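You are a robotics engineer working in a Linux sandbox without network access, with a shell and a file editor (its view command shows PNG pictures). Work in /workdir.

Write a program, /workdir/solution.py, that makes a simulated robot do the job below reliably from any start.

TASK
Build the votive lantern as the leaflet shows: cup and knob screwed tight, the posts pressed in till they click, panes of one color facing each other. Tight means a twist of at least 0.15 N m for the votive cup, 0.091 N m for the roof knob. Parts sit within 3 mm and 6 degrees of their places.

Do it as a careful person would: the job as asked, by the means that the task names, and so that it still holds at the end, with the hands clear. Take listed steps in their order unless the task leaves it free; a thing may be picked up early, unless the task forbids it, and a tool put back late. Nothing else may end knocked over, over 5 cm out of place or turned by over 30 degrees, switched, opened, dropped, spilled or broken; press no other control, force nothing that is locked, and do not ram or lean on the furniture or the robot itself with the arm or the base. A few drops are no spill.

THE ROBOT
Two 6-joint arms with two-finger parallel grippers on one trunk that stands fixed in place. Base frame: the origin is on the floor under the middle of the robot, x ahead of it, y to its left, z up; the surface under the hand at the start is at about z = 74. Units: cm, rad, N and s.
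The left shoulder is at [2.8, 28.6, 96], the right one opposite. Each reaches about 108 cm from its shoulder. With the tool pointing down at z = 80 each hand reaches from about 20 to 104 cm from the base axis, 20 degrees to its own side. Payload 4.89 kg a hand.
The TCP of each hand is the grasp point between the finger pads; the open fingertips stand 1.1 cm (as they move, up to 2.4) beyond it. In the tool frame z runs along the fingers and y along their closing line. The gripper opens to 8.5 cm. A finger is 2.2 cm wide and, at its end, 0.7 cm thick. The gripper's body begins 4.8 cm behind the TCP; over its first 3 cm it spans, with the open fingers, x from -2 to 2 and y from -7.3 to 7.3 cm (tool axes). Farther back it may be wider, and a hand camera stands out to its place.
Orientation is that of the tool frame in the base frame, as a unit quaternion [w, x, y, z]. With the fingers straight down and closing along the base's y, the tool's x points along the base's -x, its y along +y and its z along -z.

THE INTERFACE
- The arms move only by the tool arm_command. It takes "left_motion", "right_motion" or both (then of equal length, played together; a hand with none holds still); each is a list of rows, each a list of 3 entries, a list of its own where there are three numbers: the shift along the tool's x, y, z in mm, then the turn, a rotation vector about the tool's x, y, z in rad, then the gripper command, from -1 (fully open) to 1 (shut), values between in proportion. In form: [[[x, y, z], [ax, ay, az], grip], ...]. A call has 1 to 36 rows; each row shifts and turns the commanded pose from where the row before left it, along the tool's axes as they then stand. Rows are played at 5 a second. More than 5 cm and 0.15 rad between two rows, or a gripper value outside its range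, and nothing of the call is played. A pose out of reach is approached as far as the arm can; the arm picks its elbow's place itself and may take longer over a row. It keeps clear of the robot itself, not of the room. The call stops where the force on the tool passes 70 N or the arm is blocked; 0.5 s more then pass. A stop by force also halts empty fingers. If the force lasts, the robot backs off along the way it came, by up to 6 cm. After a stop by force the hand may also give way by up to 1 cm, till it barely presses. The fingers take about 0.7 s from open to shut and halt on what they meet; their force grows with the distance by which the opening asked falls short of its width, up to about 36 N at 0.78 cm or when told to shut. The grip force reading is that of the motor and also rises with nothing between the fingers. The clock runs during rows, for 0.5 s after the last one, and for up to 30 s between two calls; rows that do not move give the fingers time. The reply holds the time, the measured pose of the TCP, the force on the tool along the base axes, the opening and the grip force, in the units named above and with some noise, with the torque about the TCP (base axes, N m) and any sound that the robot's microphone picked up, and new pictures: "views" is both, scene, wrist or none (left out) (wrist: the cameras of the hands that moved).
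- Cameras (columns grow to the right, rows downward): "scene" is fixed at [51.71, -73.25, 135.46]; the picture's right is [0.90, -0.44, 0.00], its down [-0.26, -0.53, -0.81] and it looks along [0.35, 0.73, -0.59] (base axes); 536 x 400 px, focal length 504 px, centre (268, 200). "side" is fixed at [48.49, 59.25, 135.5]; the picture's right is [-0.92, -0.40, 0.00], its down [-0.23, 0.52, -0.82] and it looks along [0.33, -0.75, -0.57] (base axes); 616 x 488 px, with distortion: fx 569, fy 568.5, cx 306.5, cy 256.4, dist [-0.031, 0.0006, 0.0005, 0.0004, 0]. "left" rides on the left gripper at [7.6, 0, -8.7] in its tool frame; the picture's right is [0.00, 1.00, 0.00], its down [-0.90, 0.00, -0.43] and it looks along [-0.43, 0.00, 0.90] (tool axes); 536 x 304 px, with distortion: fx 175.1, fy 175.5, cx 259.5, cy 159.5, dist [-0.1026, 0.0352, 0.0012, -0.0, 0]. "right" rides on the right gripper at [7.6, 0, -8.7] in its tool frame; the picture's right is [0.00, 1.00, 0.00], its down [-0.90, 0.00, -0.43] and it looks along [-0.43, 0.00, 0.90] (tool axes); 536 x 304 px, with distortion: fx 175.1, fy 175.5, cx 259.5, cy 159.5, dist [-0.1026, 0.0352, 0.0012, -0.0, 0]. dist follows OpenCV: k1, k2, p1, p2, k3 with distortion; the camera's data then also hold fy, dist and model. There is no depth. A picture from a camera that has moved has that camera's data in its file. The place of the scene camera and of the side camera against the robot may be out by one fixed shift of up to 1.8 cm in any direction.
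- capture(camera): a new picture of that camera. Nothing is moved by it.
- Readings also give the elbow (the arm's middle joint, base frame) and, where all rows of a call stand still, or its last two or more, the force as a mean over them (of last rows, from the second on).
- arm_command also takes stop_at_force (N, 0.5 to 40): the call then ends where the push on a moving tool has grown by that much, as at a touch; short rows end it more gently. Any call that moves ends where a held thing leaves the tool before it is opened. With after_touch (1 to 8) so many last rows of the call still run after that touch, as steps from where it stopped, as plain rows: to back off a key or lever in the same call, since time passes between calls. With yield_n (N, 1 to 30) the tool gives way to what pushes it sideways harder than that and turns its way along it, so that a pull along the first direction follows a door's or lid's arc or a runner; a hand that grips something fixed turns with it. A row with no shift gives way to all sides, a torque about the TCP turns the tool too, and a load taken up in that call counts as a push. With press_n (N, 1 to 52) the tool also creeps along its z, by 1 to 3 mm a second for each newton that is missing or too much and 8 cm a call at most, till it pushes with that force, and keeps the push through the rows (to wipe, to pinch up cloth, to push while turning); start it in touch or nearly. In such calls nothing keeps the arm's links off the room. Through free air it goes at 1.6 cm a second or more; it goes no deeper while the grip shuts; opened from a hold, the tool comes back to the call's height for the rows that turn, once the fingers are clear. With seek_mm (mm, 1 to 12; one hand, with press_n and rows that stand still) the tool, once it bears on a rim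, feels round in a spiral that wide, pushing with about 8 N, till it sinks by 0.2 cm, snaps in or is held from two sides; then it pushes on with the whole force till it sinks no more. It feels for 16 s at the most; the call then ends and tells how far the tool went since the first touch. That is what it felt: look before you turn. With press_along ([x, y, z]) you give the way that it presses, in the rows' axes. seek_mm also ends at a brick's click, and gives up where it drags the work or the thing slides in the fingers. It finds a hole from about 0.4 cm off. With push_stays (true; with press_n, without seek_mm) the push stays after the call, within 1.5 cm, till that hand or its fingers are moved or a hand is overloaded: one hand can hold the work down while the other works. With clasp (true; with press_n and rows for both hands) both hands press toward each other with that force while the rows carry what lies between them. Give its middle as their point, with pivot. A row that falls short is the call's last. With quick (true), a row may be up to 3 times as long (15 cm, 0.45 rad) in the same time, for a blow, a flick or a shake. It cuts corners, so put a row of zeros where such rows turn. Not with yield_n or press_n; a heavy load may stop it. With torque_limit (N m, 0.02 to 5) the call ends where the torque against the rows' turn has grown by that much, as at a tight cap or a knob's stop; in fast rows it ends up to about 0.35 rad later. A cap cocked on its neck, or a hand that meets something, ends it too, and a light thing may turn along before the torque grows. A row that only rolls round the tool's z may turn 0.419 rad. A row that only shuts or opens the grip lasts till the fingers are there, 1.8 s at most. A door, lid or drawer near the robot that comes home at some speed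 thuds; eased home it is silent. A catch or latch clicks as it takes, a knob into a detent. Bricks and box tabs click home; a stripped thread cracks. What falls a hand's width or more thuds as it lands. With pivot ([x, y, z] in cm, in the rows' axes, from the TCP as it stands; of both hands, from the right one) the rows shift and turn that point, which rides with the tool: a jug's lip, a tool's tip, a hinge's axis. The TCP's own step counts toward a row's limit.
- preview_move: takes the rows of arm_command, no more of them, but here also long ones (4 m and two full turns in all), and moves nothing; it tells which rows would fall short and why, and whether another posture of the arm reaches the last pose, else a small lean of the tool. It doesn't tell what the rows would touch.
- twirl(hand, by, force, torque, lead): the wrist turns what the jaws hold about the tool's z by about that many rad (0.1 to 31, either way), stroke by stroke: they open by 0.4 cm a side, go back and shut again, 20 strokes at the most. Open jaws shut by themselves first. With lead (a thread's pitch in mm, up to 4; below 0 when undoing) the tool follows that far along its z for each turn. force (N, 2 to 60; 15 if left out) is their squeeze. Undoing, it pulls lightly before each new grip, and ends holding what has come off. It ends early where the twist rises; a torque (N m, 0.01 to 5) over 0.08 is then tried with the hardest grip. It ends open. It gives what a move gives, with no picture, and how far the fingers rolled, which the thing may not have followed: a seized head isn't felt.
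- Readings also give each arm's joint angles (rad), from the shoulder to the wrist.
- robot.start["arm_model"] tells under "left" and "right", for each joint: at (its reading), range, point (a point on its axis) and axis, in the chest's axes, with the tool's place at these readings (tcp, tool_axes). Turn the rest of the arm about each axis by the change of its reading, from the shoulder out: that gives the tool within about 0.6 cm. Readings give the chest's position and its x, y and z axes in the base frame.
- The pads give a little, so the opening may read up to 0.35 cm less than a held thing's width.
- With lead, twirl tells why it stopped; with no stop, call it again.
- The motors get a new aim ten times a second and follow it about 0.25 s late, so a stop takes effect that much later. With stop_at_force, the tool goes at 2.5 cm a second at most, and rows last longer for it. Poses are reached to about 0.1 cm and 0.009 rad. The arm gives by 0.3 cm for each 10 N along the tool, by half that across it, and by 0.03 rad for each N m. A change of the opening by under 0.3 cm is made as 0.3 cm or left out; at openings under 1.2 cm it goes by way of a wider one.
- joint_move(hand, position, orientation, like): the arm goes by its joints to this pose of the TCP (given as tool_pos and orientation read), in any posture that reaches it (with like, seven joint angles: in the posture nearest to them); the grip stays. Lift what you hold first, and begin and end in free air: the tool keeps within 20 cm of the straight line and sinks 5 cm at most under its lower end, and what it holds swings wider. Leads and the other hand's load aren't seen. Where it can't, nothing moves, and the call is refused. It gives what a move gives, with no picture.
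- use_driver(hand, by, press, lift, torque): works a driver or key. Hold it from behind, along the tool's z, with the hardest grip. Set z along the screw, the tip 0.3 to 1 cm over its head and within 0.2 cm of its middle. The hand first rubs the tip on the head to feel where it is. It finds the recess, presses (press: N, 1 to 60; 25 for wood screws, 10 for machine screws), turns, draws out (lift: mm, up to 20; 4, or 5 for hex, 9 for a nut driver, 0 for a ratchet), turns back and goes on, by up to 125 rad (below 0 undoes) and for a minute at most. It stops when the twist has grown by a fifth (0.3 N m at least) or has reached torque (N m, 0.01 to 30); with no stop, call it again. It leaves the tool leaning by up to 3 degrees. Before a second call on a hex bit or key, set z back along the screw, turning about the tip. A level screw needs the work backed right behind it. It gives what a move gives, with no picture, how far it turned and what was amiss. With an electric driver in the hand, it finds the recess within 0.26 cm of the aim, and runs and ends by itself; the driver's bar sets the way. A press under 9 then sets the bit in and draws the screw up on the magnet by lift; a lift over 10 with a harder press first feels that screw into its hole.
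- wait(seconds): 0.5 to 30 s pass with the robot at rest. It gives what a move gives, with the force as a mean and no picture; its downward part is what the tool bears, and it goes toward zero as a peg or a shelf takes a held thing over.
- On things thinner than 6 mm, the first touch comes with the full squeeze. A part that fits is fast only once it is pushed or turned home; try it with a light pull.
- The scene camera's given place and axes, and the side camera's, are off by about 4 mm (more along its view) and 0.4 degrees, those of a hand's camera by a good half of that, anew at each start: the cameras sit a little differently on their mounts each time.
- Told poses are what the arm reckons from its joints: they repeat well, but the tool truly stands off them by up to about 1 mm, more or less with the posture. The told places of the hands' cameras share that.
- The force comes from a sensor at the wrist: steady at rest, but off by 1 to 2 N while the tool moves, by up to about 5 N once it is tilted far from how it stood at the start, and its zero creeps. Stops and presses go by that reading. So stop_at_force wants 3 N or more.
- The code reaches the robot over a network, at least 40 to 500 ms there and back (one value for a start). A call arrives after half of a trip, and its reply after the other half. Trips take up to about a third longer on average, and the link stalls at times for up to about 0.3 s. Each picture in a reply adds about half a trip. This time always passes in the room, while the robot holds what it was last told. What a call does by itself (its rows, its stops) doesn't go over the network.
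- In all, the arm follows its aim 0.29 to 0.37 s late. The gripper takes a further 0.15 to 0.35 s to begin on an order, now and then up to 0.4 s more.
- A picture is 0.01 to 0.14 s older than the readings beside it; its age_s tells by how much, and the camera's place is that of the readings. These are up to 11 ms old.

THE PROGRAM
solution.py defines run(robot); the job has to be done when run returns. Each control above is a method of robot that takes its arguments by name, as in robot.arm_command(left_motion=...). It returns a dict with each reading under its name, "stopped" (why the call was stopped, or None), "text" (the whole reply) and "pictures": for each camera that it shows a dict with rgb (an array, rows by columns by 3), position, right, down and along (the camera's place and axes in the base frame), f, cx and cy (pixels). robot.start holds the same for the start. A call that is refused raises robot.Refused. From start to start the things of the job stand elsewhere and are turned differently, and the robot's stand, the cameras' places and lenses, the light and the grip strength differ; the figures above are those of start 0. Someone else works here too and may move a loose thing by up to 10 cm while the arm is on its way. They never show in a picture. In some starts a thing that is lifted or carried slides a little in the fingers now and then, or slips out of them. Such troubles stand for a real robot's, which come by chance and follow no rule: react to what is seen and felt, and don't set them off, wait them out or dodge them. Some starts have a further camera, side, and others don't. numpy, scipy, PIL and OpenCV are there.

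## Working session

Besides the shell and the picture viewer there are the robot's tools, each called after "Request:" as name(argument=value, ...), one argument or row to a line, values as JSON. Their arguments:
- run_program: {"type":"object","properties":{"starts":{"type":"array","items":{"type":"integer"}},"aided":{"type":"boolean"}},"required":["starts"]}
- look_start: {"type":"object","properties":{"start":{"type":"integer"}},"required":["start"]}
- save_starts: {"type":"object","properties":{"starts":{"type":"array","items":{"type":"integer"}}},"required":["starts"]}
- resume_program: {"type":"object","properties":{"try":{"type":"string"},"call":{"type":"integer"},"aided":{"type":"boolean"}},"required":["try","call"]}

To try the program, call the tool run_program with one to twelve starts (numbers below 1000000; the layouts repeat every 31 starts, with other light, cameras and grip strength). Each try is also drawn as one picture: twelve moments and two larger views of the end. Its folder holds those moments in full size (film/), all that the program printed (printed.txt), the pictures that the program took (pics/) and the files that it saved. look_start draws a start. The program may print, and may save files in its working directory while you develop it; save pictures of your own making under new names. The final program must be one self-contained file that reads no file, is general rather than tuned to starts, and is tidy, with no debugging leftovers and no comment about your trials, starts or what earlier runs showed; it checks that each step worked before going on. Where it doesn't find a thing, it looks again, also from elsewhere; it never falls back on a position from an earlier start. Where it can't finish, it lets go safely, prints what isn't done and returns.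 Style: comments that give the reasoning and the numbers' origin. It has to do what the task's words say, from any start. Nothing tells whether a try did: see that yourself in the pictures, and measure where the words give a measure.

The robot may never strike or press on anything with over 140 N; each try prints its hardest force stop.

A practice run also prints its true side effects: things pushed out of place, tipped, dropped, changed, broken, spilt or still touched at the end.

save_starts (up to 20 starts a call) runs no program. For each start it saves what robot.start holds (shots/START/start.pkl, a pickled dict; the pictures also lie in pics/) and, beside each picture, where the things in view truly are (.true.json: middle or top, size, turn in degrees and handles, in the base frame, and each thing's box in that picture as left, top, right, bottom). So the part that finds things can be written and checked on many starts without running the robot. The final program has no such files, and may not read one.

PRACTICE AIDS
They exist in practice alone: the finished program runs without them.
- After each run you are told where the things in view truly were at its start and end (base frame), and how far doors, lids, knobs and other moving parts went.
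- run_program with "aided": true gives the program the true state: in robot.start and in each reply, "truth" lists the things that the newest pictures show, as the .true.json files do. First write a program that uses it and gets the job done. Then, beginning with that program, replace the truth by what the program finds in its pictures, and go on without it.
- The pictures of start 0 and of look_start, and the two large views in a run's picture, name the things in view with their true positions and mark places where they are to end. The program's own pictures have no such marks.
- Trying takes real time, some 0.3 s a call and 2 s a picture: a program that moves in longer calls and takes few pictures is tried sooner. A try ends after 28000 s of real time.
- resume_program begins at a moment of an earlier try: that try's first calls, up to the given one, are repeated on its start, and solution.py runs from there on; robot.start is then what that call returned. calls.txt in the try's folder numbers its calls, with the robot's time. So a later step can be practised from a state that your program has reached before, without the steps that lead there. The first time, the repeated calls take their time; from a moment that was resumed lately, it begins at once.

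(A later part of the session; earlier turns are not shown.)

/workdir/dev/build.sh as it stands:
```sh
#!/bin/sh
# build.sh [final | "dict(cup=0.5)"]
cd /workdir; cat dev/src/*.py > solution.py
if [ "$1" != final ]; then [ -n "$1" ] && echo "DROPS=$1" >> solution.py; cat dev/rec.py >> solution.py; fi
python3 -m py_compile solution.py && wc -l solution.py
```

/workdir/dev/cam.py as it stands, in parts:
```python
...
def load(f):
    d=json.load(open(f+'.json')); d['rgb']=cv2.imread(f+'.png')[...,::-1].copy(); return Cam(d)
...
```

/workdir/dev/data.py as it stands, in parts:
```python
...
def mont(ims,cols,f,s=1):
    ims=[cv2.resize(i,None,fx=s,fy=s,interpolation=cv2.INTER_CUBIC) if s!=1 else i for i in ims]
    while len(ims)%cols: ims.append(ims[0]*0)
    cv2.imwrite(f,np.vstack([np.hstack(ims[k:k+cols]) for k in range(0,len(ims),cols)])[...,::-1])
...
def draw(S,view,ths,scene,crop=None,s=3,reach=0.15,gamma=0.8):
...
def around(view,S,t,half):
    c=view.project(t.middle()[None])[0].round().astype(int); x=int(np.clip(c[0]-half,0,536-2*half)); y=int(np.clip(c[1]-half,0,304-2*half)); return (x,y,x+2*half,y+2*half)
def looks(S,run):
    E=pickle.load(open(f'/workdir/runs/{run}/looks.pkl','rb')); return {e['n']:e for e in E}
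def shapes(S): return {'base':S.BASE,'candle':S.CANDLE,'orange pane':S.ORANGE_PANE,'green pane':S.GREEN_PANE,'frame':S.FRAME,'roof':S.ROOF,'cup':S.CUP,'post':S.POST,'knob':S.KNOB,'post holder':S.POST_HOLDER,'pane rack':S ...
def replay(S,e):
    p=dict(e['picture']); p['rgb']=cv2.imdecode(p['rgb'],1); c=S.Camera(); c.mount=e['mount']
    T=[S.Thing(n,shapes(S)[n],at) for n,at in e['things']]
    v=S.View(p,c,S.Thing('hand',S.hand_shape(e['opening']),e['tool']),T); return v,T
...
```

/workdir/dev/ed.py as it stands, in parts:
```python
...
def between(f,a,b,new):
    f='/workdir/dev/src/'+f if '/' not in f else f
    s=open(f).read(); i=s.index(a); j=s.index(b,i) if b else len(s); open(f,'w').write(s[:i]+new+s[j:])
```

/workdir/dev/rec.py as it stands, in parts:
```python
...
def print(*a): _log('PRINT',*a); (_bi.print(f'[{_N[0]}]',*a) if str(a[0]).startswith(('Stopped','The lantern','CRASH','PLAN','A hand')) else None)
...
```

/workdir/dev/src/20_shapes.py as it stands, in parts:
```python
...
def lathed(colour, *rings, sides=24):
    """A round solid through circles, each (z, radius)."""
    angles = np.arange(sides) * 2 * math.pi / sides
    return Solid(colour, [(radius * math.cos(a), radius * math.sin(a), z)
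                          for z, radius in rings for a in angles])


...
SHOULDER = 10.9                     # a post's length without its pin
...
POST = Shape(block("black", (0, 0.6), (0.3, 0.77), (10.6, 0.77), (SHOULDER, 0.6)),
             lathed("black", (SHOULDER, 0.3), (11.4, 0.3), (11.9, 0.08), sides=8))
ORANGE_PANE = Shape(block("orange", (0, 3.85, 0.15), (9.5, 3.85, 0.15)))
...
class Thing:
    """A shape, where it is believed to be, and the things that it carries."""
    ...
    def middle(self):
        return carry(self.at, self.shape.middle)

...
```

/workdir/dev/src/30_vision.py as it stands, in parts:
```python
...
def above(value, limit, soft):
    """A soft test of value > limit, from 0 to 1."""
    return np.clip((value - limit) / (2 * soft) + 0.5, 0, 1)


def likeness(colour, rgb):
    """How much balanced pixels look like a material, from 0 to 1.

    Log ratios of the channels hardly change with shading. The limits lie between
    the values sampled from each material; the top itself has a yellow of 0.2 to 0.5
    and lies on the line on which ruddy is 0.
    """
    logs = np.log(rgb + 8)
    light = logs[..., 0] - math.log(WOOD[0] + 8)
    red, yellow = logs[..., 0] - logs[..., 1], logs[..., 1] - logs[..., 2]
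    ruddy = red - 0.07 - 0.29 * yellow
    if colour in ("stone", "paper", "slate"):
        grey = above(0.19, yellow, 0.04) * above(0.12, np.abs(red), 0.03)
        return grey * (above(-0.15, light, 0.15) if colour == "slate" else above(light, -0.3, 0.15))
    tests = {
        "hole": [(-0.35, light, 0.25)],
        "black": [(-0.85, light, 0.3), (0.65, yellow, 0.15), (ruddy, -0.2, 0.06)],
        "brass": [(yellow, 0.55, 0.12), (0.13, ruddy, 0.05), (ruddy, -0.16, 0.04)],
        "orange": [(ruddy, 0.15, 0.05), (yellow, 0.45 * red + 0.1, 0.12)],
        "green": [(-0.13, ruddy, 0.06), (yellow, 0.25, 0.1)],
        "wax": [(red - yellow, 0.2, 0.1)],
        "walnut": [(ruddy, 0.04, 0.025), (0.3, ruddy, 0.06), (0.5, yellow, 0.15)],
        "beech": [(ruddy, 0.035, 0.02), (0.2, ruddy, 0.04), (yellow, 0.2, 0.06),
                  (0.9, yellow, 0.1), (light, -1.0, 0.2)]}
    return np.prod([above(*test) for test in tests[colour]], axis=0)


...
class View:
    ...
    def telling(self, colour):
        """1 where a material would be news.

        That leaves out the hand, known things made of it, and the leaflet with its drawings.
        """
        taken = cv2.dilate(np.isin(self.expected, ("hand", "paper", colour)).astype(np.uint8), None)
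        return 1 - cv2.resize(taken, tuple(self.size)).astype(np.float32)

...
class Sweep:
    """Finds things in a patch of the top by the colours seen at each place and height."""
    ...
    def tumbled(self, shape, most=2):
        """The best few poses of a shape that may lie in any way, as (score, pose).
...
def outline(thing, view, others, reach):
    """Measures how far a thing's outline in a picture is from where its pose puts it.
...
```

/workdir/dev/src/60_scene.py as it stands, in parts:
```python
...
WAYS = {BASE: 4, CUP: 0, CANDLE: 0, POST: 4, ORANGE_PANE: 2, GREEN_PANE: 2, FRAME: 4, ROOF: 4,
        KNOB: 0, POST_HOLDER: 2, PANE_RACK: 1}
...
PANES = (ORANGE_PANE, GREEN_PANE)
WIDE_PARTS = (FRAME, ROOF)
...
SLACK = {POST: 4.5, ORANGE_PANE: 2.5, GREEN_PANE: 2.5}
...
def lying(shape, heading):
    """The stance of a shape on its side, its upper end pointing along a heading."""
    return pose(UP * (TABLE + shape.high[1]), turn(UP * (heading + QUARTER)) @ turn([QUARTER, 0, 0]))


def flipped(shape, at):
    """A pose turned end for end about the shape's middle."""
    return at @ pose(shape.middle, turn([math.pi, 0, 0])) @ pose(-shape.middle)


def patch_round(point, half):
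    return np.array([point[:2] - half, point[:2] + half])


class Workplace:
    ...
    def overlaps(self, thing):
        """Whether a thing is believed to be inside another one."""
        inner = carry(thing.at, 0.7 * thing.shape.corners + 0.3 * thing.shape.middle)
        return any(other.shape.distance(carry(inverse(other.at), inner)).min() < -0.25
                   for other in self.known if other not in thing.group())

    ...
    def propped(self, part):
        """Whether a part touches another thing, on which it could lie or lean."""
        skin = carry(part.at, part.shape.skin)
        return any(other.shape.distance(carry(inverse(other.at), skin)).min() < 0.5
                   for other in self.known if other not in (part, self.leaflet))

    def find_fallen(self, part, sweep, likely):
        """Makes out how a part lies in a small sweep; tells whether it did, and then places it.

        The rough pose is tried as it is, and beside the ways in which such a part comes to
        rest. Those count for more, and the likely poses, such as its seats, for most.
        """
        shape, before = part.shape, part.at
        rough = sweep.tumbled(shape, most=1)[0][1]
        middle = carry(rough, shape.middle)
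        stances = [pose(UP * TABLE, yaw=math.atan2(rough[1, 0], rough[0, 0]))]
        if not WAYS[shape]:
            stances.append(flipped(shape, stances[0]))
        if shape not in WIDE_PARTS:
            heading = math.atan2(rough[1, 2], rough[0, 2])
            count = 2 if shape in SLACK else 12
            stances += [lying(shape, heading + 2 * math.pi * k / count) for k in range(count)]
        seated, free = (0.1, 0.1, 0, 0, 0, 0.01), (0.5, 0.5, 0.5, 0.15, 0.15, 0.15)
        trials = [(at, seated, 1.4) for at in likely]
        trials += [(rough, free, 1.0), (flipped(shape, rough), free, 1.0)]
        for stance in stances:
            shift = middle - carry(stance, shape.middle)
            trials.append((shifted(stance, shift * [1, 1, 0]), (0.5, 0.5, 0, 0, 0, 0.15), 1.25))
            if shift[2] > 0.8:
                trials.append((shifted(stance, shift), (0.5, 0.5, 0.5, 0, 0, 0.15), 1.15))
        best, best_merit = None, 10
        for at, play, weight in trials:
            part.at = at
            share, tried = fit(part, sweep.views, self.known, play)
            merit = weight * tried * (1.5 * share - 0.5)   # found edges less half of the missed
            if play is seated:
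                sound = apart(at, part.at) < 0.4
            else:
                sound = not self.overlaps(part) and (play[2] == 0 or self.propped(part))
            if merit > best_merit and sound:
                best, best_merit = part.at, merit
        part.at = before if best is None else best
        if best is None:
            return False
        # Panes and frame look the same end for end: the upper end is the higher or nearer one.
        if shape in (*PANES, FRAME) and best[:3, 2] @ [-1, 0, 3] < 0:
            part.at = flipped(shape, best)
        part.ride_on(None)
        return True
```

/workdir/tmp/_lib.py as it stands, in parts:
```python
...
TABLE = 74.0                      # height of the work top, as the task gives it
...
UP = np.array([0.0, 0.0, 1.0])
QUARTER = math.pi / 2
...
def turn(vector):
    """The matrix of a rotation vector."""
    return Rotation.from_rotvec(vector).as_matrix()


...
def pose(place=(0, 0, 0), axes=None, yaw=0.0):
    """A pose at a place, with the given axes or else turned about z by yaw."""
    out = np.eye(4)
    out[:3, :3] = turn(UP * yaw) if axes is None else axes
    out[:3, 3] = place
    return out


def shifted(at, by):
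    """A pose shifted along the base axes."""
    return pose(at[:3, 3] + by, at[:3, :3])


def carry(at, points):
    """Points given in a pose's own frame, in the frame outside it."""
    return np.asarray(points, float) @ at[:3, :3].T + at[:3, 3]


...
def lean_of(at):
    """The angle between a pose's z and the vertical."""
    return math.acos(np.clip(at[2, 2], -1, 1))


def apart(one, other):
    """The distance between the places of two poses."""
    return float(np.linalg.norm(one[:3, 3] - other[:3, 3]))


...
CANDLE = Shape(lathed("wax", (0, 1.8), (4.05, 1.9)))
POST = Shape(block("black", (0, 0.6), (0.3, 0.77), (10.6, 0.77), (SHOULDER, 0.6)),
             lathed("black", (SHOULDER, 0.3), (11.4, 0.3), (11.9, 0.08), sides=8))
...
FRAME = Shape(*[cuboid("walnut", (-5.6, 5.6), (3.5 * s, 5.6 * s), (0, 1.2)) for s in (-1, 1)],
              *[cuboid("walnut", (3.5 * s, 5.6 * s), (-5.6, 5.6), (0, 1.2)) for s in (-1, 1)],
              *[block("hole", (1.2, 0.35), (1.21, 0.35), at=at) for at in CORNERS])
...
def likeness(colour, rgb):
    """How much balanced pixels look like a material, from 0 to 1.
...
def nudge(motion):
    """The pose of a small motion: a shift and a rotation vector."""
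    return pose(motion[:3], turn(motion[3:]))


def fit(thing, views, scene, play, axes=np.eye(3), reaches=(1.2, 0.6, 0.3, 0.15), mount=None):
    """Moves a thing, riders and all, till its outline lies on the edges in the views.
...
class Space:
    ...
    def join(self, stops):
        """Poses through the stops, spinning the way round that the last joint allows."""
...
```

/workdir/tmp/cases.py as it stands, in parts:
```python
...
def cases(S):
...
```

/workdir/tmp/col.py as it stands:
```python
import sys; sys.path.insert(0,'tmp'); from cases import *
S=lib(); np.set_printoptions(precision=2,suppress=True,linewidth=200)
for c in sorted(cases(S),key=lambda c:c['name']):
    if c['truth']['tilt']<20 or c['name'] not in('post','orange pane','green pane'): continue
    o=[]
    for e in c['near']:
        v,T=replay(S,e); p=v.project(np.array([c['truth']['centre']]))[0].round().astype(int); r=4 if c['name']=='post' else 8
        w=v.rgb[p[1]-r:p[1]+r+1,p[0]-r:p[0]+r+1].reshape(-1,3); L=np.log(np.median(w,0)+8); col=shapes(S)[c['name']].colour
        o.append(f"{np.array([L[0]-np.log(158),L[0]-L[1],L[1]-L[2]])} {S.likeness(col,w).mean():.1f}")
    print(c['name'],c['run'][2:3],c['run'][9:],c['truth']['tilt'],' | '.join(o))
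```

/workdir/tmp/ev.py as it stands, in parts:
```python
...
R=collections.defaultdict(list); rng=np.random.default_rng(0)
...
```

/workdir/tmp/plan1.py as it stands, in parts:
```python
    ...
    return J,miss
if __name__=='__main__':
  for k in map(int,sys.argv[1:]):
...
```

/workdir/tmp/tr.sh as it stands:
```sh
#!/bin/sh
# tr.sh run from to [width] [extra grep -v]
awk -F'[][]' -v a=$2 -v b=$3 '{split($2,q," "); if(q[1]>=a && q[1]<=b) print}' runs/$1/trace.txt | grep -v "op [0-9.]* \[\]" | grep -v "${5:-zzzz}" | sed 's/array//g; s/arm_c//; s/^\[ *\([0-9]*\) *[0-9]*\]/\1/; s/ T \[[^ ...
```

```bash
cd /workdir; export OMP_NUM_THREADS=1; cat dev/data.py dev/ed.py tmp/sh3.py; sh dev/build.sh; python3 tmp/col.py
```

```text
"""dev: loads logged pictures with truth"""
import pickle,glob,sys,math,numpy as np,cv2
def lib(*parts):
    import types
    m=types.ModuleType('S')
    src=''.join(open(f).read() for f in sorted(glob.glob('/workdir/dev/src/*.py')) if not parts or any(p in f for p in parts))
    open('/workdir/tmp/_lib.py','w').write(src)
    exec(compile(src,'/workdir/tmp/_lib.py','exec'),m.__dict__); return m
def things(S,truth):
    SH={'lantern base':S.BASE,'votive candle':S.CANDLE,'orange glass pane':S.ORANGE_PANE,'green glass pane':S.GREEN_PANE,'lantern top frame':S.FRAME,'lantern roof':S.ROOF,'votive cup':S.CUP,'lantern post':S.POST,'roof knob':S.KNOB,'lantern post holder':S.POST_HOLDER,'lantern leaflet':S.LEAFLET}
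    out=[]
    for t in truth:
        sh=SH.get(t['name'],S.PANE_RACK if 'pane' in t['name'] else None)
        if sh is None: continue
        out.append(S.Thing(t['name'],sh,S.pose(t['centre'][:2]+[t['foot_top_z'][0]],yaw=math.radians(t['yaw']))@S.pose([0,-9.65*(sh is S.LEAFLET),0])))
    return out
def mont(ims,cols,f,s=1):
    ims=[cv2.resize(i,None,fx=s,fy=s,interpolation=cv2.INTER_CUBIC) if s!=1 else i for i in ims]
    while len(ims)%cols: ims.append(ims[0]*0)
    cv2.imwrite(f,np.vstack([np.hstack(ims[k:k+cols]) for k in range(0,len(ims),cols)])[...,::-1])
def q2R(S,q): return S.Rotation.from_quat(list(q[1:])+[q[0]]).as_matrix()
def mkview(S,l,cams,known=[]):
    tag,h,r,last=l
    H=S.Thing('hand',S.hand_shape(round(last[h+'_opening'],1)),S.pose(last[h+'_tool_pos'],q2R(S,last[h+'_orientation'])))
    return S.View(r['pictures'][h],cams[h],H,list(known))
def draw(S,view,ths,scene,crop=None,s=3,reach=0.15,gamma=0.8):
    x0,y0,x1,y1=crop or (0,0,536,304)
    im=cv2.resize(view.rgb[y0:y1,x0:x1],None,fx=s,fy=s,interpolation=cv2.INTER_CUBIC)
    im=(255*np.clip(im/255.,0,1)**gamma).astype(np.uint8)
    for t in ths:
        P,g,o=S.outline(t,view,scene,reach)
        if not len(P): continue
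        for p,oo in zip(view.project(P),o):
            x,y=((p-[x0,y0]+.5)*s-.5).round().astype(int)
            if 0<=x<im.shape[1]-1 and 0<=y<im.shape[0]-1: im[y:y+2,x:x+2]=(0,255,255) if abs(oo)<1.2 else (255,0,255)
    return im
def around(view,S,t,half):
    c=view.project(t.middle()[None])[0].round().astype(int); x=int(np.clip(c[0]-half,0,536-2*half)); y=int(np.clip(c[1]-half,0,304-2*half)); return (x,y,x+2*half,y+2*half)
def looks(S,run):
    E=pickle.load(open(f'/workdir/runs/{run}/looks.pkl','rb')); return {e['n']:e for e in E}
def shapes(S): return {'base':S.BASE,'candle':S.CANDLE,'orange pane':S.ORANGE_PANE,'green pane':S.GREEN_PANE,'frame':S.FRAME,'roof':S.ROOF,'cup':S.CUP,'post':S.POST,'knob':S.KNOB,'post holder':S.POST_HOLDER,'pane rack':S.PANE_RACK,'leaflet':S.LEAFLET}
def replay(S,e):
    p=dict(e['picture']); p['rgb']=cv2.imdecode(p['rgb'],1); c=S.Camera(); c.mount=e['mount']
    T=[S.Thing(n,shapes(S)[n],at) for n,at in e['things']]
    v=S.View(p,c,S.Thing('hand',S.hand_shape(e['opening']),e['tool']),T); return v,T
def heldof(e,T):
    return min([t for t in T if t.name==e['held']],key=lambda t:np.linalg.norm(t.middle()-e['tool'][:3,3]))
def sub(f,a,b):
    f='/workdir/dev/src/'+f if '/' not in f else f
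    s=open(f).read(); assert s.count(a)==1,(f,a,s.count(a)); open(f,'w').write(s.replace(a,b))
def between(f,a,b,new):
    f='/workdir/dev/src/'+f if '/' not in f else f
    s=open(f).read(); i=s.index(a); j=s.index(b,i) if b else len(s); open(f,'w').write(s[:i]+new+s[j:])
import sys,os; sys.path.insert(0,'dev'); from data import *
S=lib()
# sh3.py cols scale half  run:x,y,z:n,n  -> crop round a point, with believed outlines
cols,s,half=map(int,sys.argv[1:4]); ims=[]; C={}
for a in sys.argv[4:]:
    r,p,ns=a.split(':'); p=np.array(list(map(float,p.split(','))))
    if r not in C: C[r]=looks(S,r)
    for n in ns.split(','):
        e=C[r][min(k for k in C[r] if k>=int(n))]; v,T=replay(S,e)
        c=v.project(p[None])[0].round().astype(int); x=int(np.clip(c[0]-half,0,536-2*half)); y=int(np.clip(c[1]-half,0,304-2*half))
        im=draw(S,v,T if os.environ.get('O') else [],T,(x,y,x+2*half,y+2*half),s,reach=0.3); cv2.putText(im,r[:3]+r[9:]+':'+str(e['n']),(3,14),0,.5,(255,255,0),1); ims.append(im)
mont(ims,cols,'tmp/a.png')
1832 solution.py
green pane 0 25 30 [-1.22 -0.52  0.85] 1.0 | [-1.27 -0.53  0.89] 1.0 | [-0.87 -0.09  0.88] 1.0
green pane 0 27 29 [-1.09 -0.41  0.82] 1.0 | [-0.39  0.16  0.81] 0.5 | [-1.   -0.26  0.84] 1.0
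green pane 0 28 73 [-1.38 -0.79  0.72] 1.0 | [-1.86 -1.14  0.86] 1.0 | [-0.97 -0.47  0.41] 0.7
green pane 0 30 29 [-1.02 -0.26  0.88] 1.0 | [-0.46  0.18  0.81] 0.6 | [-1.15 -0.39  0.86] 1.0
green pane 0 31 29 [-1.24 -0.53  0.88] 1.0 | [-0.45  0.1   0.73] 0.7 | [-0.75 -0.11  0.79] 1.0
green pane 0 34 108 [-1.66 -1.04  0.78] 1.0 | [-1.73 -1.07  0.83] 1.0 | [-1.72 -1.1   0.83] 1.0
green pane 9 24 52 [-1.69 -1.02  0.8 ] 1.0 | [-0.92 -0.38  0.54] 1.0 | [-1.36 -0.76  0.69] 1.0
green pane 9 24 90 [-1.28 -0.75  0.74] 1.0 | [-1.24 -0.74  0.74] 1.0 | [-1.3  -0.76  0.74] 1.0
orange pane 0 27 106 [-0.21  0.68  1.97] 0.0 | [-0.24  0.67  1.86] 0.0 | [-0.23  0.65  1.99] 0.0
orange pane 0 28 26 [-0.23  0.68  1.4 ] 0.9 | [-0.32  0.63  1.44] 0.6 | [-0.25  0.62  1.17] 1.0
orange pane 0 29 32 [-0.25  0.66  1.36] 0.9 | [-0.25  0.78  1.71] 0.9 | [-0.24  0.62  1.23] 0.8
orange pane 0 34 105 [-0.15  0.58  1.16] 0.7 | [-0.2   0.63  1.89] 0.0 | [-0.13  0.61  1.63] 0.0
orange pane 9 10 71 [-0.23  0.66  1.97] 0.0 | [-0.3   0.65  1.65] 0.1 | [-0.27  0.65  1.96] 0.0
orange pane 9 24 29 [-0.26  0.67  1.39] 1.0 | [-0.21  0.5   0.93] 0.6 | [-0.26  0.69  1.49] 0.8
post 0 34 90 [-0.82  0.04  0.07] 0.6 | [-0.86  0.06  0.04] 0.6 | [-0.83  0.04  0.03] 0.5
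post 9 19 90 [-0.8   0.04  0.03] 0.5 | [-0.79  0.04  0.09] 0.6 | [-0.82  0.04  0.02] 0.5
post 9 20 105 [-0.85  0.06  0.02] 0.7 | [-0.85  0.05  0.  ] 0.6 | [-0.81  0.03 -0.  ] 0.6
```

```bash
cd /workdir; export OMP_NUM_THREADS=1; python3 -c "import matplotlib; print(matplotlib.__version__)"; ls runs | tr '\n' ' '; python3 tmp/sh3.py 4 3 50 019_start19:75.8,12.3,74.8:200,202,204 019_start20:81.1,26.1,76.1:197,199,201 019_start10:80.5,-11.8,76.2:269,271,273 019_start24:72.1,-29.2,80.2:279,281,283
```

```text
003_start0 004_start0 005_start0 006_start0 007_start0 008_start0 009_start0 010_start1 010_start11 010_start16 010_start2 010_start21 010_start23 010_start26 010_start3 010_start4 010_start6 010_start8 010_start9 011_start1 011_start3 012_start3 012_start4 013_start3 014_start3 015_start0 015_start12 015_start23 015_start4 015_start5 015_start7 016_start4 017_start1 017_start10 017_start2 017_start8 018_start10 018_start13 018_start14 018_start15 018_start17 018_start2 019_start10 019_start18 019_start19 019_start20 019_start22 019_start24 020_start25 020_start27 020_start28 020_start29 020_start30 020_start31 020_start34 020_start37 Traceback (most recent call last):
  File "<string>", line 1, in <module>
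    import matplotlib; print(matplotlib.__version__)
    ^^^^^^^^^^^^^^^^^
ModuleNotFoundError: No module named 'matplotlib'
```

View /workdir/tmp/a.png

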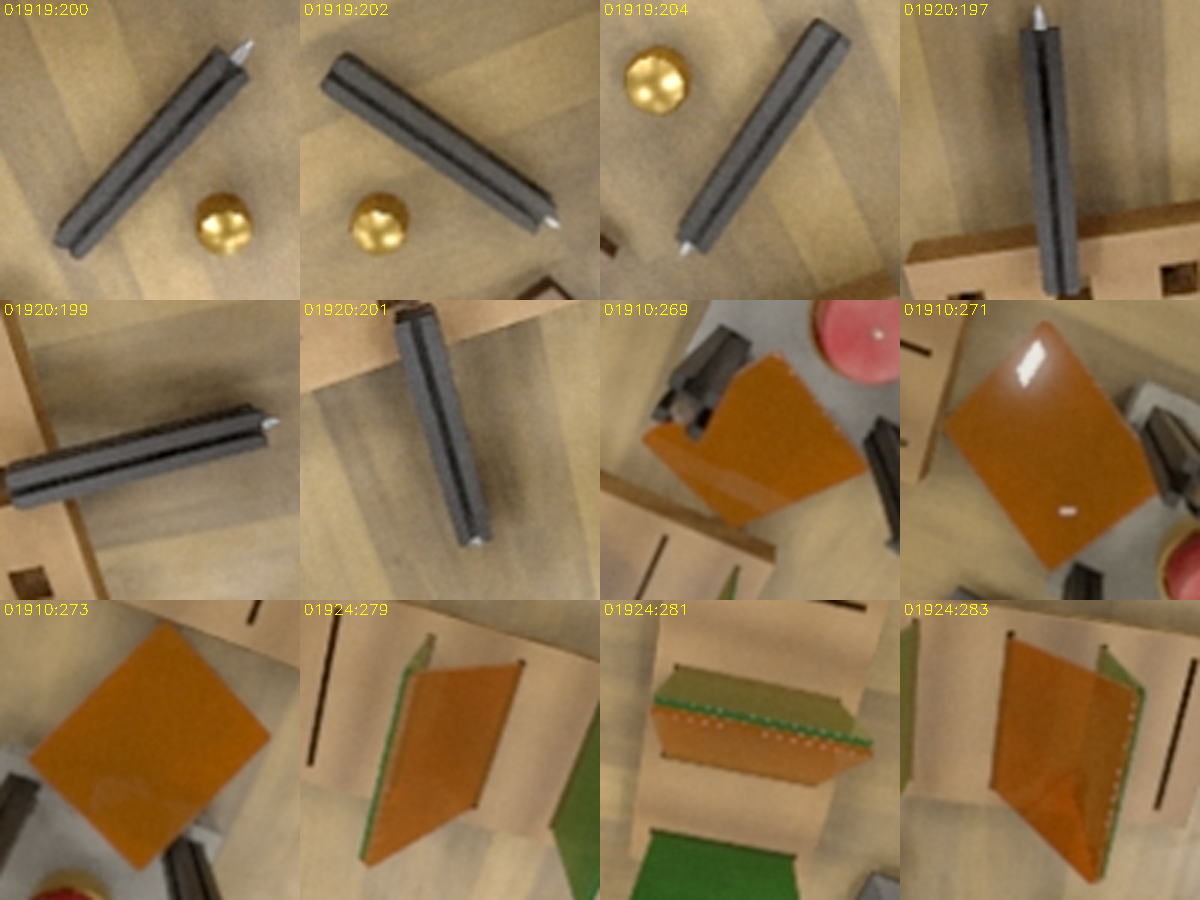

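```bash
cd /workdir; export OMP_NUM_THREADS=1; cat > tmp/col2.py <<'E'
import sys,os; sys.path.insert(0,'dev'); from data import *
import collections
S=lib(); D=collections.defaultdict(list); rng=np.random.default_rng(0)
for run in sorted(os.path.basename(p) for p in glob.glob('runs/01[578]*')):
    E=looks(S,run)
    for n in list(E)[14::5]:
        v,T=replay(S,E[n]); sm=cv2.GaussianBlur(v.rgb,(0,0),0.7)[2::4,2::4]
        for c in set(v.expected.ravel()):
            m=cv2.erode((v.expected==c).astype(np.uint8),np.ones((3,3)) if c not in('black','brass') else np.ones((2,2)))>0
            if c=='table': m&=(np.indices(m.shape)[0]>20)&(np.abs(np.indices(m.shape)[1]-67)<40)
            w=sm[:m.shape[0],:m.shape[1]][m]
            if len(w): D[c].append(w[rng.choice(len(w),min(len(w),60),replace=False)])
D={k:np.vstack(v) for k,v in D.items()}; pickle.dump(D,open('tmp/cols.pkl','wb'))
E
python3 tmp/col2.py; cat > tmp/col3.py <<'E'
import sys,os; sys.path.insert(0,'dev'); from data import *
S=lib(); D=pickle.load(open('tmp/cols.pkl','rb'))
C={'table':(150,150,150),'brass':(255,255,0),'orange':(255,120,0),'green':(0,255,0),'wax':(255,0,80),'walnut':(160,80,200),'beech':(255,200,200),'black':(0,150,255),'slate':(0,255,255),'stone':(255,255,255)}
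a=np.zeros((600,1300,3),np.uint8)
for k in C:
    L=np.log(D[k]+8)[:6000]; li,r,y=L[:,0]-np.log(158),L[:,0]-L[:,1],L[:,1]-L[:,2]
    for p,q in zip(y,r): cv2.circle(a,(int(100+p*250),int(400-q*300)),0,C[k])
    for p,q in zip(y,li): cv2.circle(a,(int(800+p*400),int(120-q*200)),0,C[k]) if p<1.2 else 0
for t in np.arange(-.0,2.1,.5): cv2.putText(a,f'{t:.1f}',(int(100+t*250),595),0,.4,(255,255,255)); cv2.putText(a,f'{t:.1f}',(int(800+t*400),595),0,.4,(255,255,255))
for t in np.arange(-.5,1.3,.25): cv2.putText(a,f'{t:.2f}',(0,int(400-t*300)),0,.4,(255,255,255))
for t in np.arange(-2,.6,.25): cv2.putText(a,f'{t:.2f}',(690,int(120-t*200)),0,.4,(255,255,255))
cv2.imwrite('tmp/a.png',a[...,::-1])
ks=list(C)+['hole']
print(' '*8,' '.join(f'{k:>7s}' for k in C))
for k in ks: print(f'{k:8s}',' '.join(f"{S.likeness(k,D[j]).mean() if k!='table' else 0:7.2f}" for j in C))
E
python3 tmp/col3.py
```

```text
           table   brass  orange   green     wax  walnut   beech   black   slate   stone
table       0.00    0.00    0.00    0.00    0.00    0.00    0.00    0.00    0.00    0.00
brass       0.02    0.78    0.08    0.01    0.00    0.00    0.09    0.00    0.00    0.00
orange      0.00    0.07    0.81    0.01    0.00    0.21    0.08    0.05    0.02    0.00
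green       0.00    0.02    0.00    0.91    0.00    0.00    0.00    0.03    0.00    0.00
wax         0.00    0.01    0.00    0.00    0.99    0.00    0.00    0.00    0.00    0.00
walnut      0.01    0.01    0.12    0.00    0.02    0.85    0.66    0.35    0.01    0.00
beech       0.01    0.04    0.06    0.01    0.00    0.59    0.90    0.06    0.00    0.00
black       0.01    0.01    0.00    0.00    0.01    0.08    0.02    0.81    0.39    0.08
slate       0.01    0.00    0.00    0.02    0.00    0.01    0.00    0.15    0.95    0.38
stone       0.01    0.00    0.00    0.01    0.00    0.00    0.00    0.00    0.03    0.70
hole        0.06    0.36    0.22    0.93    0.08    0.45    0.20    0.98    0.92    0.27
```

View /workdir/tmp/a.png

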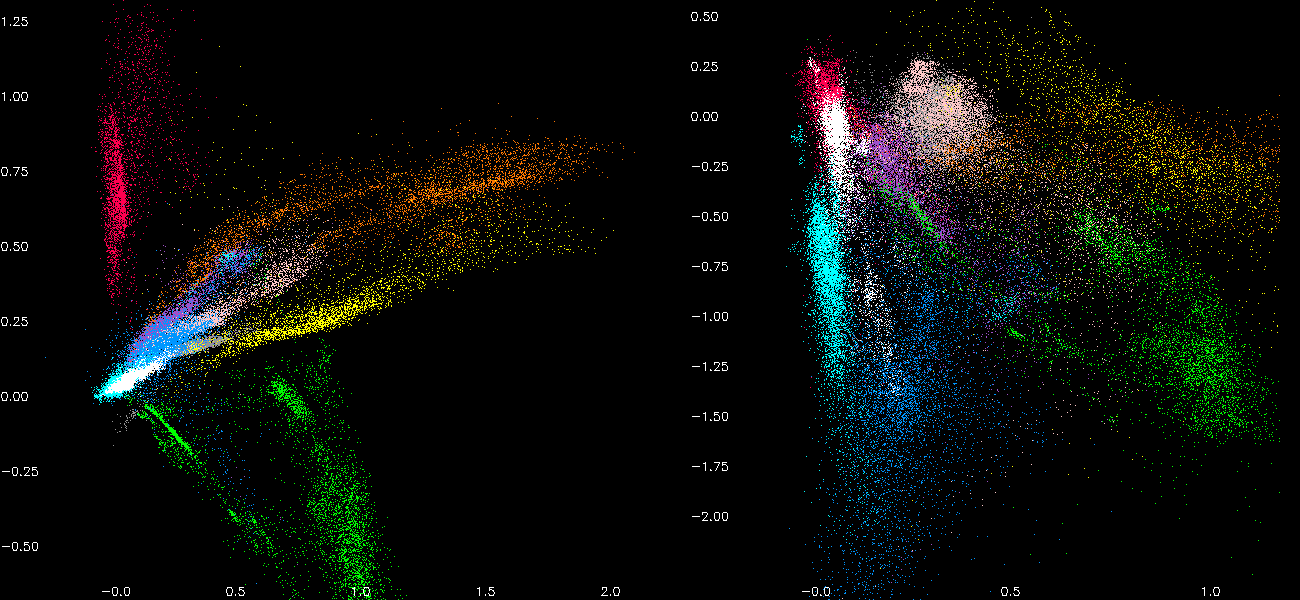

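```bash
cd /workdir; export OMP_NUM_THREADS=1; cp -r dev/src tmp/src_v20; cat > tmp/e.py <<'E'
import sys; sys.path.insert(0,'dev'); from ed import *
sub('30_vision.py','''    if colour in ("stone", "paper", "slate"):
        grey = above(0.19, yellow, 0.04) * above(0.12, np.abs(red), 0.03)
''','''    grey = above(0.19, yellow, 0.04) * above(0.12, np.abs(red), 0.03)
    if colour in ("stone", "paper", "steel", "slate"):
''')
sub('30_vision.py','''"black": [(-0.85, light, 0.3),''','''"black": [(0.3 * grey - 0.85, light, 0.3),''')
sub('30_vision.py','''"orange": [(ruddy, 0.15, 0.05),''','''"orange": [(np.maximum(ruddy, red - 0.42), 0.15, 0.05),''')
sub('20_shapes.py','lathed("black", (SHOULDER','lathed("steel", (SHOULDER')
sub('60_scene.py','''    """A pose turned end for end about the shape's middle."""
    return at @ pose(shape.middle, turn([math.pi, 0, 0])) @ pose(-shape.middle)
''','''    """A pose turned end for end, so that the shape's main solid stays where it is."""
    heights = shape.solids[0].corners[:, 2]
    return at @ pose(UP * (heights.min() + heights.max()), turn([math.pi, 0, 0]))
''')
E
python3 tmp/e.py; cat > tmp/ff.py <<'E'
import sys,time; sys.path.insert(0,'tmp'); from cases import *
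S=lib(); np.set_printoptions(precision=2,suppress=True,linewidth=200)
class W(S.Handler):
    def __init__(s,T): s.known=T; s.leaflet=([t for t in T if t.name=='leaflet'] or [None])[0]
def setup(c,which):
    V=[replay(S,e) for e in c[which]]; T=V[-1][1]; part=S.Thing(c['name'],shapes(S)[c['name']],c['before']); return W(T+[part]),part,[v for v,_ in V]
def one(c):
    x=c['truth']; p=np.array(x['centre']); t0=time.process_time()
    w,part,V=setup(c,'far'); r=part.shape.radius
    far=S.Sweep(V,S.patch_round(p+[3,-2,0],13+r)).tumbled(part.shape)
    fd=[(round(float(q),2),round(float(np.linalg.norm(S.carry(at,part.shape.middle)-p)),1)) for q,at in far]
    w,part,V=setup(c,'near'); ok=w.find_fallen(part,S.Sweep(V,S.patch_round(p+[.5,.5,0],4+r)),c['likely'])
    tilt=math.degrees(S.lean_of(part.at)); tt=x['tilt']
    if part.shape in(*S.PANES,S.FRAME): tilt=min(tilt,180-tilt); tt=min(tt,180-tt)
    err=np.linalg.norm(part.middle()-p); good=ok and err<0.35 and abs(tilt-tt)<8
    sh=np.mean(np.abs(np.concatenate([S.outline(part,v,w.known,0.15)[2] for v in V]+[[9]]))<1.2)
    return good,f"{'ok ' if good else 'BAD'} {c['name']:11s} {c['run'][1:3]}s{c['run'][9:]:3s} n{c['near'][0]['n']} {p} tilt {tt:.0f}/{tilt:.0f} found {ok} err {err:.2f} share {sh:.2f} far {fd} cpu {time.process_time()-t0:.0f}",min(d for q,d in fd if q>0.08 or 1)<3
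if __name__=='__main__':
    import multiprocessing as mp
    C=sorted([c for c in cases(S) if not sys.argv[2:] or c['name'] in sys.argv[2:]],key=lambda c:c['name'])
    with mp.Pool(2) as P: R=P.map(one,C,1)
    for g,l,f in R:
        if not g or not f or sys.argv[1]=='all': print(l)
    print(sum(g for g,_,_ in R),'of',len(R))
E
time python3 tmp/ff.py bad
```

```text
BAD candle      19s18  n106 [64.9 -1.  81.6] tilt 48/90 found True err 0.12 share 0.68 far [(0.95, 0.3), (0.53, 5.4)] cpu 2
BAD cup         20s27  n137 [90.7 21.  76.1] tilt 54/0 found True err 0.54 share 0.64 far [(0.9, 0.5), (0.49, 5.2)] cpu 1
BAD frame       20s27  n110 [80.6 15.7 75.5] tilt 9/0 found True err 0.90 share 0.61 far [(0.85, 0.3), (0.41, 11.4)] cpu 1
BAD green pane  20s28  n248 [86.9 -8.6 78.5] tilt 73/0 found False err 4.15 share 0.07 far [(0.84, 2.7), (0.59, 5.3)] cpu 1
BAD green pane  19s24  n424 [65.5 -5.  84.7] tilt 52/9 found True err 3.07 share 0.51 far [(0.84, 4.7), (0.67, 3.7)] cpu 1
BAD green pane  18s2   n271 [ 97.3 -24.6  79.3] tilt 0/0 found True err 0.82 share 0.61 far [(0.78, 1.0), (0.16, 11.2)] cpu 1
ok  knob        20s37  n53 [104.   13.6  75.3] tilt 90/90 found True err 0.08 share 0.88 far [(0.81, 20.3), (0.83, 18.8)] cpu 1
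BAD orange pane 20s29  n255 [ 76.5 -25.5  80.3] tilt 32/30 found True err 0.35 share 0.67 far [(0.85, 0.2), (0.31, 9.3)] cpu 1
ok  orange pane 20s34  n292 [ 57.5 -27.3  75.4] tilt 75/75 found True err 0.26 share 0.91 far [(0.77, 3.9), (0.19, 11.1)] cpu 1
ok  orange pane 19s10  n269 [ 80.5 -11.8  76.2] tilt 71/71 found True err 0.24 share 0.96 far [(0.79, 3.1), (0.3, 13.6)] cpu 1
ok  post        20s28  n138 [69.5  6.  80. ] tilt 0/0 found True err 0.16 share 0.77 far [(0.81, 25.8), (0.6, 21.2)] cpu 1
BAD post        19s20  n197 [81.1 26.1 76.1] tilt 105/102 found True err 0.58 share 0.85 far [(0.81, 0.5), (0.28, 7.5)] cpu 1
BAD post        19s24  n159 [71.1 -6.4 81.8] tilt 0/0 found False err 6.96 share 0.04 far [(0.65, 15.6), (0.43, 8.6)] cpu 1
ok  roof        20s25  n190 [ 90.8 -19.6  76.9] tilt 0/0 found True err 0.23 share 0.93 far [(0.8, 3.8), (0.24, 12.3)] cpu 1
BAD roof        20s27  n55 [88.6  0.5 77.7] tilt 17/0 found False err 1.78 share 0.22 far [(0.83, 3.7), (0.47, 9.9)] cpu 1
ok  roof        20s28  n221 [91.8 -9.8 76.9] tilt 0/0 found True err 0.16 share 0.97 far [(0.8, 3.7), (0.37, 10.6)] cpu 1
BAD roof        20s29  n82 [75.1 -2.8 77.9] tilt 20/0 found True err 2.31 share 0.42 far [(0.82, 4.0), (0.26, 12.0)] cpu 1
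ok  roof        20s30  n253 [87.4  0.2 76.9] tilt 0/0 found True err 0.06 share 0.99 far [(0.78, 3.2), (0.24, 12.8)] cpu 1
ok  roof        20s34  n54 [94.7 -9.7 76.9] tilt 0/0 found True err 0.23 share 0.96 far [(0.81, 4.0), (0.36, 11.2)] cpu 1
BAD roof        20s37  n107 [ 83.3 -15.   77.1] tilt 4/0 found True err 0.82 share 0.56 far [(0.8, 2.7), (0.34, 11.4)] cpu 1
59 of 71
real	0m40.153s
user	1m17.341s
sys	0m0.895s
```

```bash
cd /workdir; export OMP_NUM_THREADS=1; cat > tmp/e.py <<'E'
import sys; sys.path.insert(0,'dev'); from ed import *
between('60_scene.py','    def find_fallen(self','''        # Panes and frame look''','''    def find_fallen(self, part, sweep, likely):
        """Makes out how a part lies in a small sweep; tells whether it did, and then places it.

        The outline is fitted from many poses: the likely ones, such as the part's seats, which
        count for most; those in which it rests on the top; and tilted ones, by trial and error.
        """
        shape, before, results = part.shape, part.at, []
        seated, resting = (0.1, 0.1, 0, 0, 0, 0.01), (0.5, 0.5, 0, 0, 0, 0.15)
        raised, tilted = (0.5, 0.5, 0.5, 0, 0, 0.15), (0.8, 0.8, 0.8, 0.3, 0.3, 0.3)

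        def attempt(at, play, weight):
            part.at = at
            share, tried = fit(part, sweep.views, self.known, play)
            sound = apart(at, part.at) < 0.4 if play is seated else (
                not self.overlaps(part) and (play is resting or self.propped(part)))
            # Found edges count for the pose, and missed ones half as much against it.
            results.append((weight * tried * (1.5 * share - 0.5), sound and share > 0.5, part.at))
            results.sort(key=lambda result: -result[0])

        for at in likely:
            attempt(at, seated, 1.4)
        rough = sweep.tumbled(shape, most=1)[0][1]
        middle = carry(rough, shape.middle)
        stances = [pose(UP * TABLE, yaw=math.atan2(rough[1, 0], rough[0, 0]))]
        if not WAYS[shape]:
            stances.append(flipped(shape, stances[0]))
        if shape not in WIDE_PARTS:
            heading = math.atan2(rough[1, 2], rough[0, 2])
            count = 4 if shape in SLACK else 12
            stances += [lying(shape, heading + 2 * math.pi * k / count) for k in range(count)]
        for stance in stances:
            shift = middle - carry(stance, shape.middle)
            attempt(shifted(stance, shift * [1, 1, 0]), resting, 1.2)
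            if shift[2] > 0.8:
                attempt(shifted(stance, shift), raised, 1.1)
        random = np.random.default_rng(0)
        centre = pose(shape.middle)
        for k in range(120):
            at = rough if k < 8 else results[random.integers(3)][2]
            at = flipped(shape, at) if k % 2 else at
            if shape in PANES and k % 4 > 1:   # nearly square, so its sides are easily mixed up
                at = at @ centre @ nudge([0, 0, 0, 0, QUARTER, 0]) @ inverse(centre)
            motion = random.normal(size=6) * np.repeat([0.5, 1.3 / shape.radius], 3) * (k > 3)
            attempt(at @ centre @ nudge(motion) @ inverse(centre), tilted, 1.0)
        best = next((at for merit, sound, at in results
                     if sound and merit > max(10, 0.7 * results[0][0])), None)
        part.at = before if best is None else best
        if best is None:
            return False
''')
E
python3 tmp/e.py; time python3 tmp/ff.py bad | grep -v '^ok  roof'
```

```text
BAD candle      19s18  n106 [64.9 -1.  81.6] tilt 48/0 found False err 4.14 share 0.00 far [(0.95, 0.3), (0.53, 5.4)] cpu 5
BAD cup         20s27  n137 [90.7 21.  76.1] tilt 54/0 found False err 4.37 share 0.01 far [(0.9, 0.5), (0.49, 5.2)] cpu 4
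BAD cup         19s19  n82 [62.   3.  78.7] tilt 0/8 found True err 0.27 share 0.84 far [(0.91, 0.6), (0.47, 5.2)] cpu 5
BAD frame       20s27  n110 [80.6 15.7 75.5] tilt 9/0 found False err 0.99 share 0.29 far [(0.85, 0.3), (0.41, 11.4)] cpu 9
ok  green pane  19s24  n424 [65.5 -5.  84.7] tilt 52/52 found True err 0.17 share 0.96 far [(0.84, 4.7), (0.67, 3.7)] cpu 6
ok  knob        20s37  n53 [104.   13.6  75.3] tilt 90/90 found True err 0.08 share 0.88 far [(0.81, 20.3), (0.83, 18.8)] cpu 4
ok  orange pane 20s34  n292 [ 57.5 -27.3  75.4] tilt 75/74 found True err 0.27 share 0.94 far [(0.77, 3.9), (0.19, 11.1)] cpu 5
ok  orange pane 19s10  n269 [ 80.5 -11.8  76.2] tilt 71/71 found True err 0.23 share 0.97 far [(0.79, 3.1), (0.3, 13.6)] cpu 5
ok  post        20s28  n138 [69.5  6.  80. ] tilt 0/0 found True err 0.16 share 0.77 far [(0.81, 25.8), (0.6, 21.2)] cpu 5
BAD post        20s31  n54 [84.7  0.1 83. ] tilt 0/180 found True err 0.76 share 0.88 far [(0.72, 19.1), (0.68, 0.6)] cpu 5
BAD post        19s24  n159 [71.1 -6.4 81.8] tilt 0/126 found True err 11.95 share 0.62 far [(0.65, 15.6), (0.43, 8.6)] cpu 5
65 of 71
real	3m8.638s
user	6m11.686s
sys	0m0.391s
```

```bash
cd /workdir; export OMP_NUM_THREADS=1; cat > tmp/ff1.py <<'E'
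import sys; sys.path.insert(0,'tmp'); from ff import *
C=cases(S); ims=[]
for a in sys.argv[1:]:
    r,n=a.split(':'); c=[c for c in C if c['run'][1:3]+'s'+c['run'][9:]==r and c['near'][0]['n']==int(n)][0]; p=np.array(c['truth']['centre'])
    w,part,V=setup(c,'near'); R=[]; f0=S.fit
    def f(t,*a,**k):
        r=f0(t,*a,**k); R.append((r[1]*(1.5*r[0]-.5),r[0],t.at)); return r
    S.fit=f; ok=w.find_fallen(part,S.Sweep(V,S.patch_round(p+[.5,.5,0],4+part.shape.radius)),c['likely']); S.fit=f0
    m,s,at=max(R,key=lambda r:r[0])
    if not ok: part.at=at
    print(a,ok,m,s,part.middle(),p,math.degrees(S.lean_of(part.at)),c['truth']['tilt'],'overlap',w.overlaps(part),'propped',w.propped(part))
    for v in V: ims.append(draw(S,v,[part],w.known,around(v,S,part,50),3))
mont(ims,3,'tmp/a.png')
E
python3 tmp/ff1.py 19s18:106 19s24:159 19s19:82
```

```text
19s18:106 False 202.0 0.9626168224299065 [64.81 -0.91 81.57] [64.9 -1.  81.6] 136.21914859031457 48 overlap True propped True
19s24:159 True 60.999999999999986 0.74 [ 81.86 -11.54  81.17] [71.1 -6.4 81.8] 125.94982132972923 0 overlap False propped True
19s19:82 True 142.5 0.8611111111111112 [62.17  3.   78.49] [62.   3.  78.7] 8.334998952704195 0 overlap False propped True
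```

View /workdir/tmp/a.png

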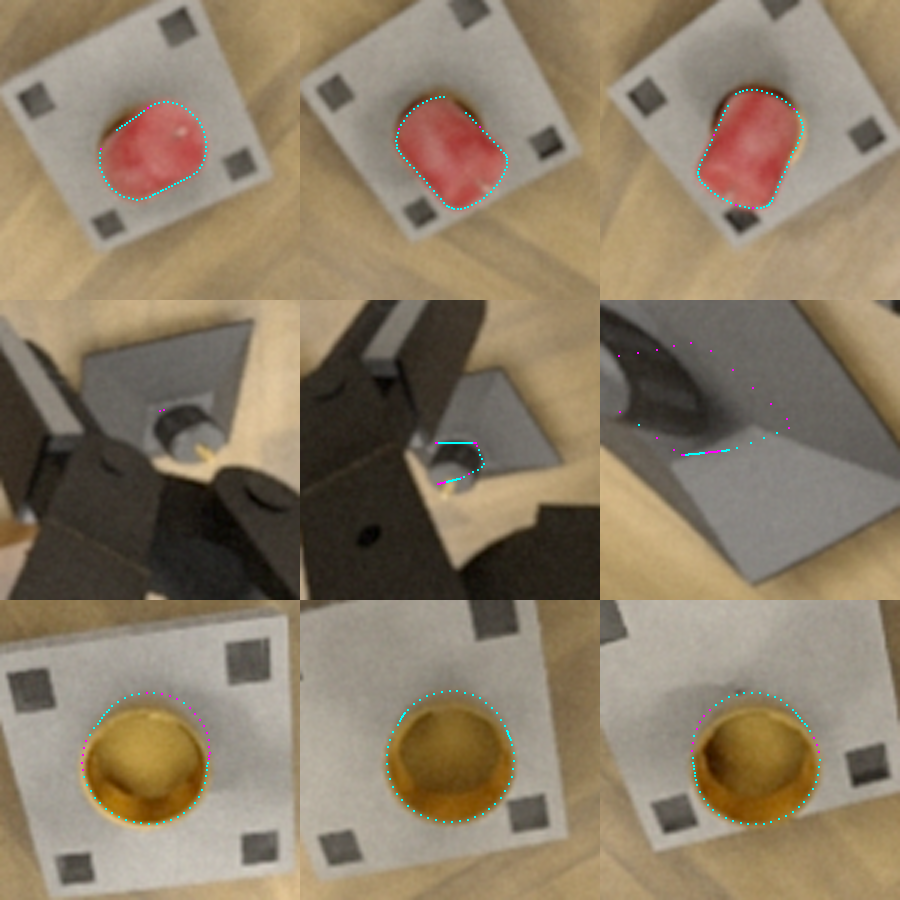

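```bash
cd /workdir; export OMP_NUM_THREADS=1; cat > tmp/e.py <<'E'
import sys; sys.path.insert(0,'dev'); from ed import *
sub('30_vision.py','''        That leaves out the hand, known things made of it, and the leaflet with its drawings.
        """
        taken = cv2.dilate(np.isin(self.expected, ("hand", "paper", colour)).astype(np.uint8), None)
''','''        That leaves out the hand, known things that look like it, and the leaflet with its drawings.
        """
        alike = ("hand", "paper", colour, "slate" if colour == "black" else colour)
        taken = cv2.dilate(np.isin(self.expected, alike).astype(np.uint8), None)
''')
sub('60_scene.py','''            sound = apart(at, part.at) < 0.4 if play is seated else (
                not self.overlaps(part) and (play is resting or self.propped(part)))
''','''            if play is seated:
                sound = apart(at, part.at) < 0.4
            else:
                # Hollows aren't modelled, so a very good fit may overlap. No post stands on its pin.
                sound = ((share > 0.8 or not self.overlaps(part)) and (play is resting or self.propped(part))
                         and not (shape is POST and lean_of(part.at) > 2.4))
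''')
sub('60_scene.py','''        """Whether a part touches another thing, on which it could lie or lean."""
        skin = carry(part.at, part.shape.skin)
''','''        """Whether a part could stay tilted: it touches another thing, or lies steeply on the top."""
        skin = carry(part.at, part.shape.skin)
        if abs(part.at[2, 2]) < 0.75 and part.shape not in SLACK and skin[:, 2].min() < TABLE + 0.4:
            return True
''')
sub('60_scene.py','''        # Panes and frame look the same end for end: the upper end is the higher or nearer one.
        if shape in (*PANES, FRAME) and''','''        # These look the same end for end: the upper end is taken to be the higher or nearer one.
        if shape in (*PANES, FRAME, CANDLE) and''')
E
python3 tmp/e.py; sh tmp/tr.sh 019_start24 495 560 190 | head -60; cat runs/019_start24/calls.txt | sed -n '505,520p' | cut -c1-200
```

```text
496 TRUTH new place green glass pane [56.3, 30.3, 74.1] 88.0 90
500 tumbled [(0.93, ([56.05, 30.12, 74.29]), ([-1. , 0.03, 0.05])), (0.51, ([55.14, 30.16, 85.4 ]), ([0.24, 0.27, -0.93]))]
506 tumbled [(0.93, ([56.17, 30.2 , 74.17]), ([-1. , 0.05, 0.02]))]
506 fallen green pane True [56.25 30.22 74.15] axis [-1. 0.04 0. ] err [-0.05 -0.08 0.05] yaw -0.3 tilt 90.0/90
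506 GRASP green pane left [56.25 30.22 74.15] w 7.6 lean 0.60 spare 58.2 roll 0.1
508 refit green pane q 0.97/118 moved [0.05 0.07] err [0. -0.02 0.05] yaw -0.1 tilt 90.0/90
508 refit green pane q 0.97/118 moved [0. 0.] err [0.01 -0.02 0.05] yaw -0.1 tilt 90.0/90
510 l [51.59, 30.47, 75.53] F [-1.4, -0.4, -0.3] op 8.53 ['touch']
512 PRINT Trouble: the fingers closed to 7.3 cm on the green pane.
514 PRINT Looking for the green pane.
520 tumbled [(0.93, ([56.38, 30.38, 74.22]), ([1. , -0.02, 0.02])), (0.51, ([54.69, 30.06, 85.64]), ([0.09, 0.23, -0.97]))]
526 tumbled [(0.92, ([56.43, 30.34, 74.17]), ([1. , -0.05, -0. ]))]
526 fallen green pane True [56.37 30.25 74.15] axis [-1. 0.04 0. ] err [-0.03 -0.05 0.05] yaw 0.5 tilt 90.0/90
526 PRINT Stopped: the green pane could not be put in its place. Not done: the green panes, the frame, the roof, the knob.
527
505 1209.2 s arm_command
506 1210.3 s arm_command
507 1214.7 s arm_command
508 1215.7 s arm_command
509 1216.8 s arm_command
510 1219.9 s arm_command
511 1220.8 s arm_command
512 1222.3 s arm_command
513 1224.5 s arm_command
514 1226.0 s arm_command
515 1230.3 s arm_command
516 1231.3 s arm_command
517 1234.5 s arm_command
518 1235.6 s arm_command
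519 1238.7 s arm_command
520 1239.8 s arm_command
```

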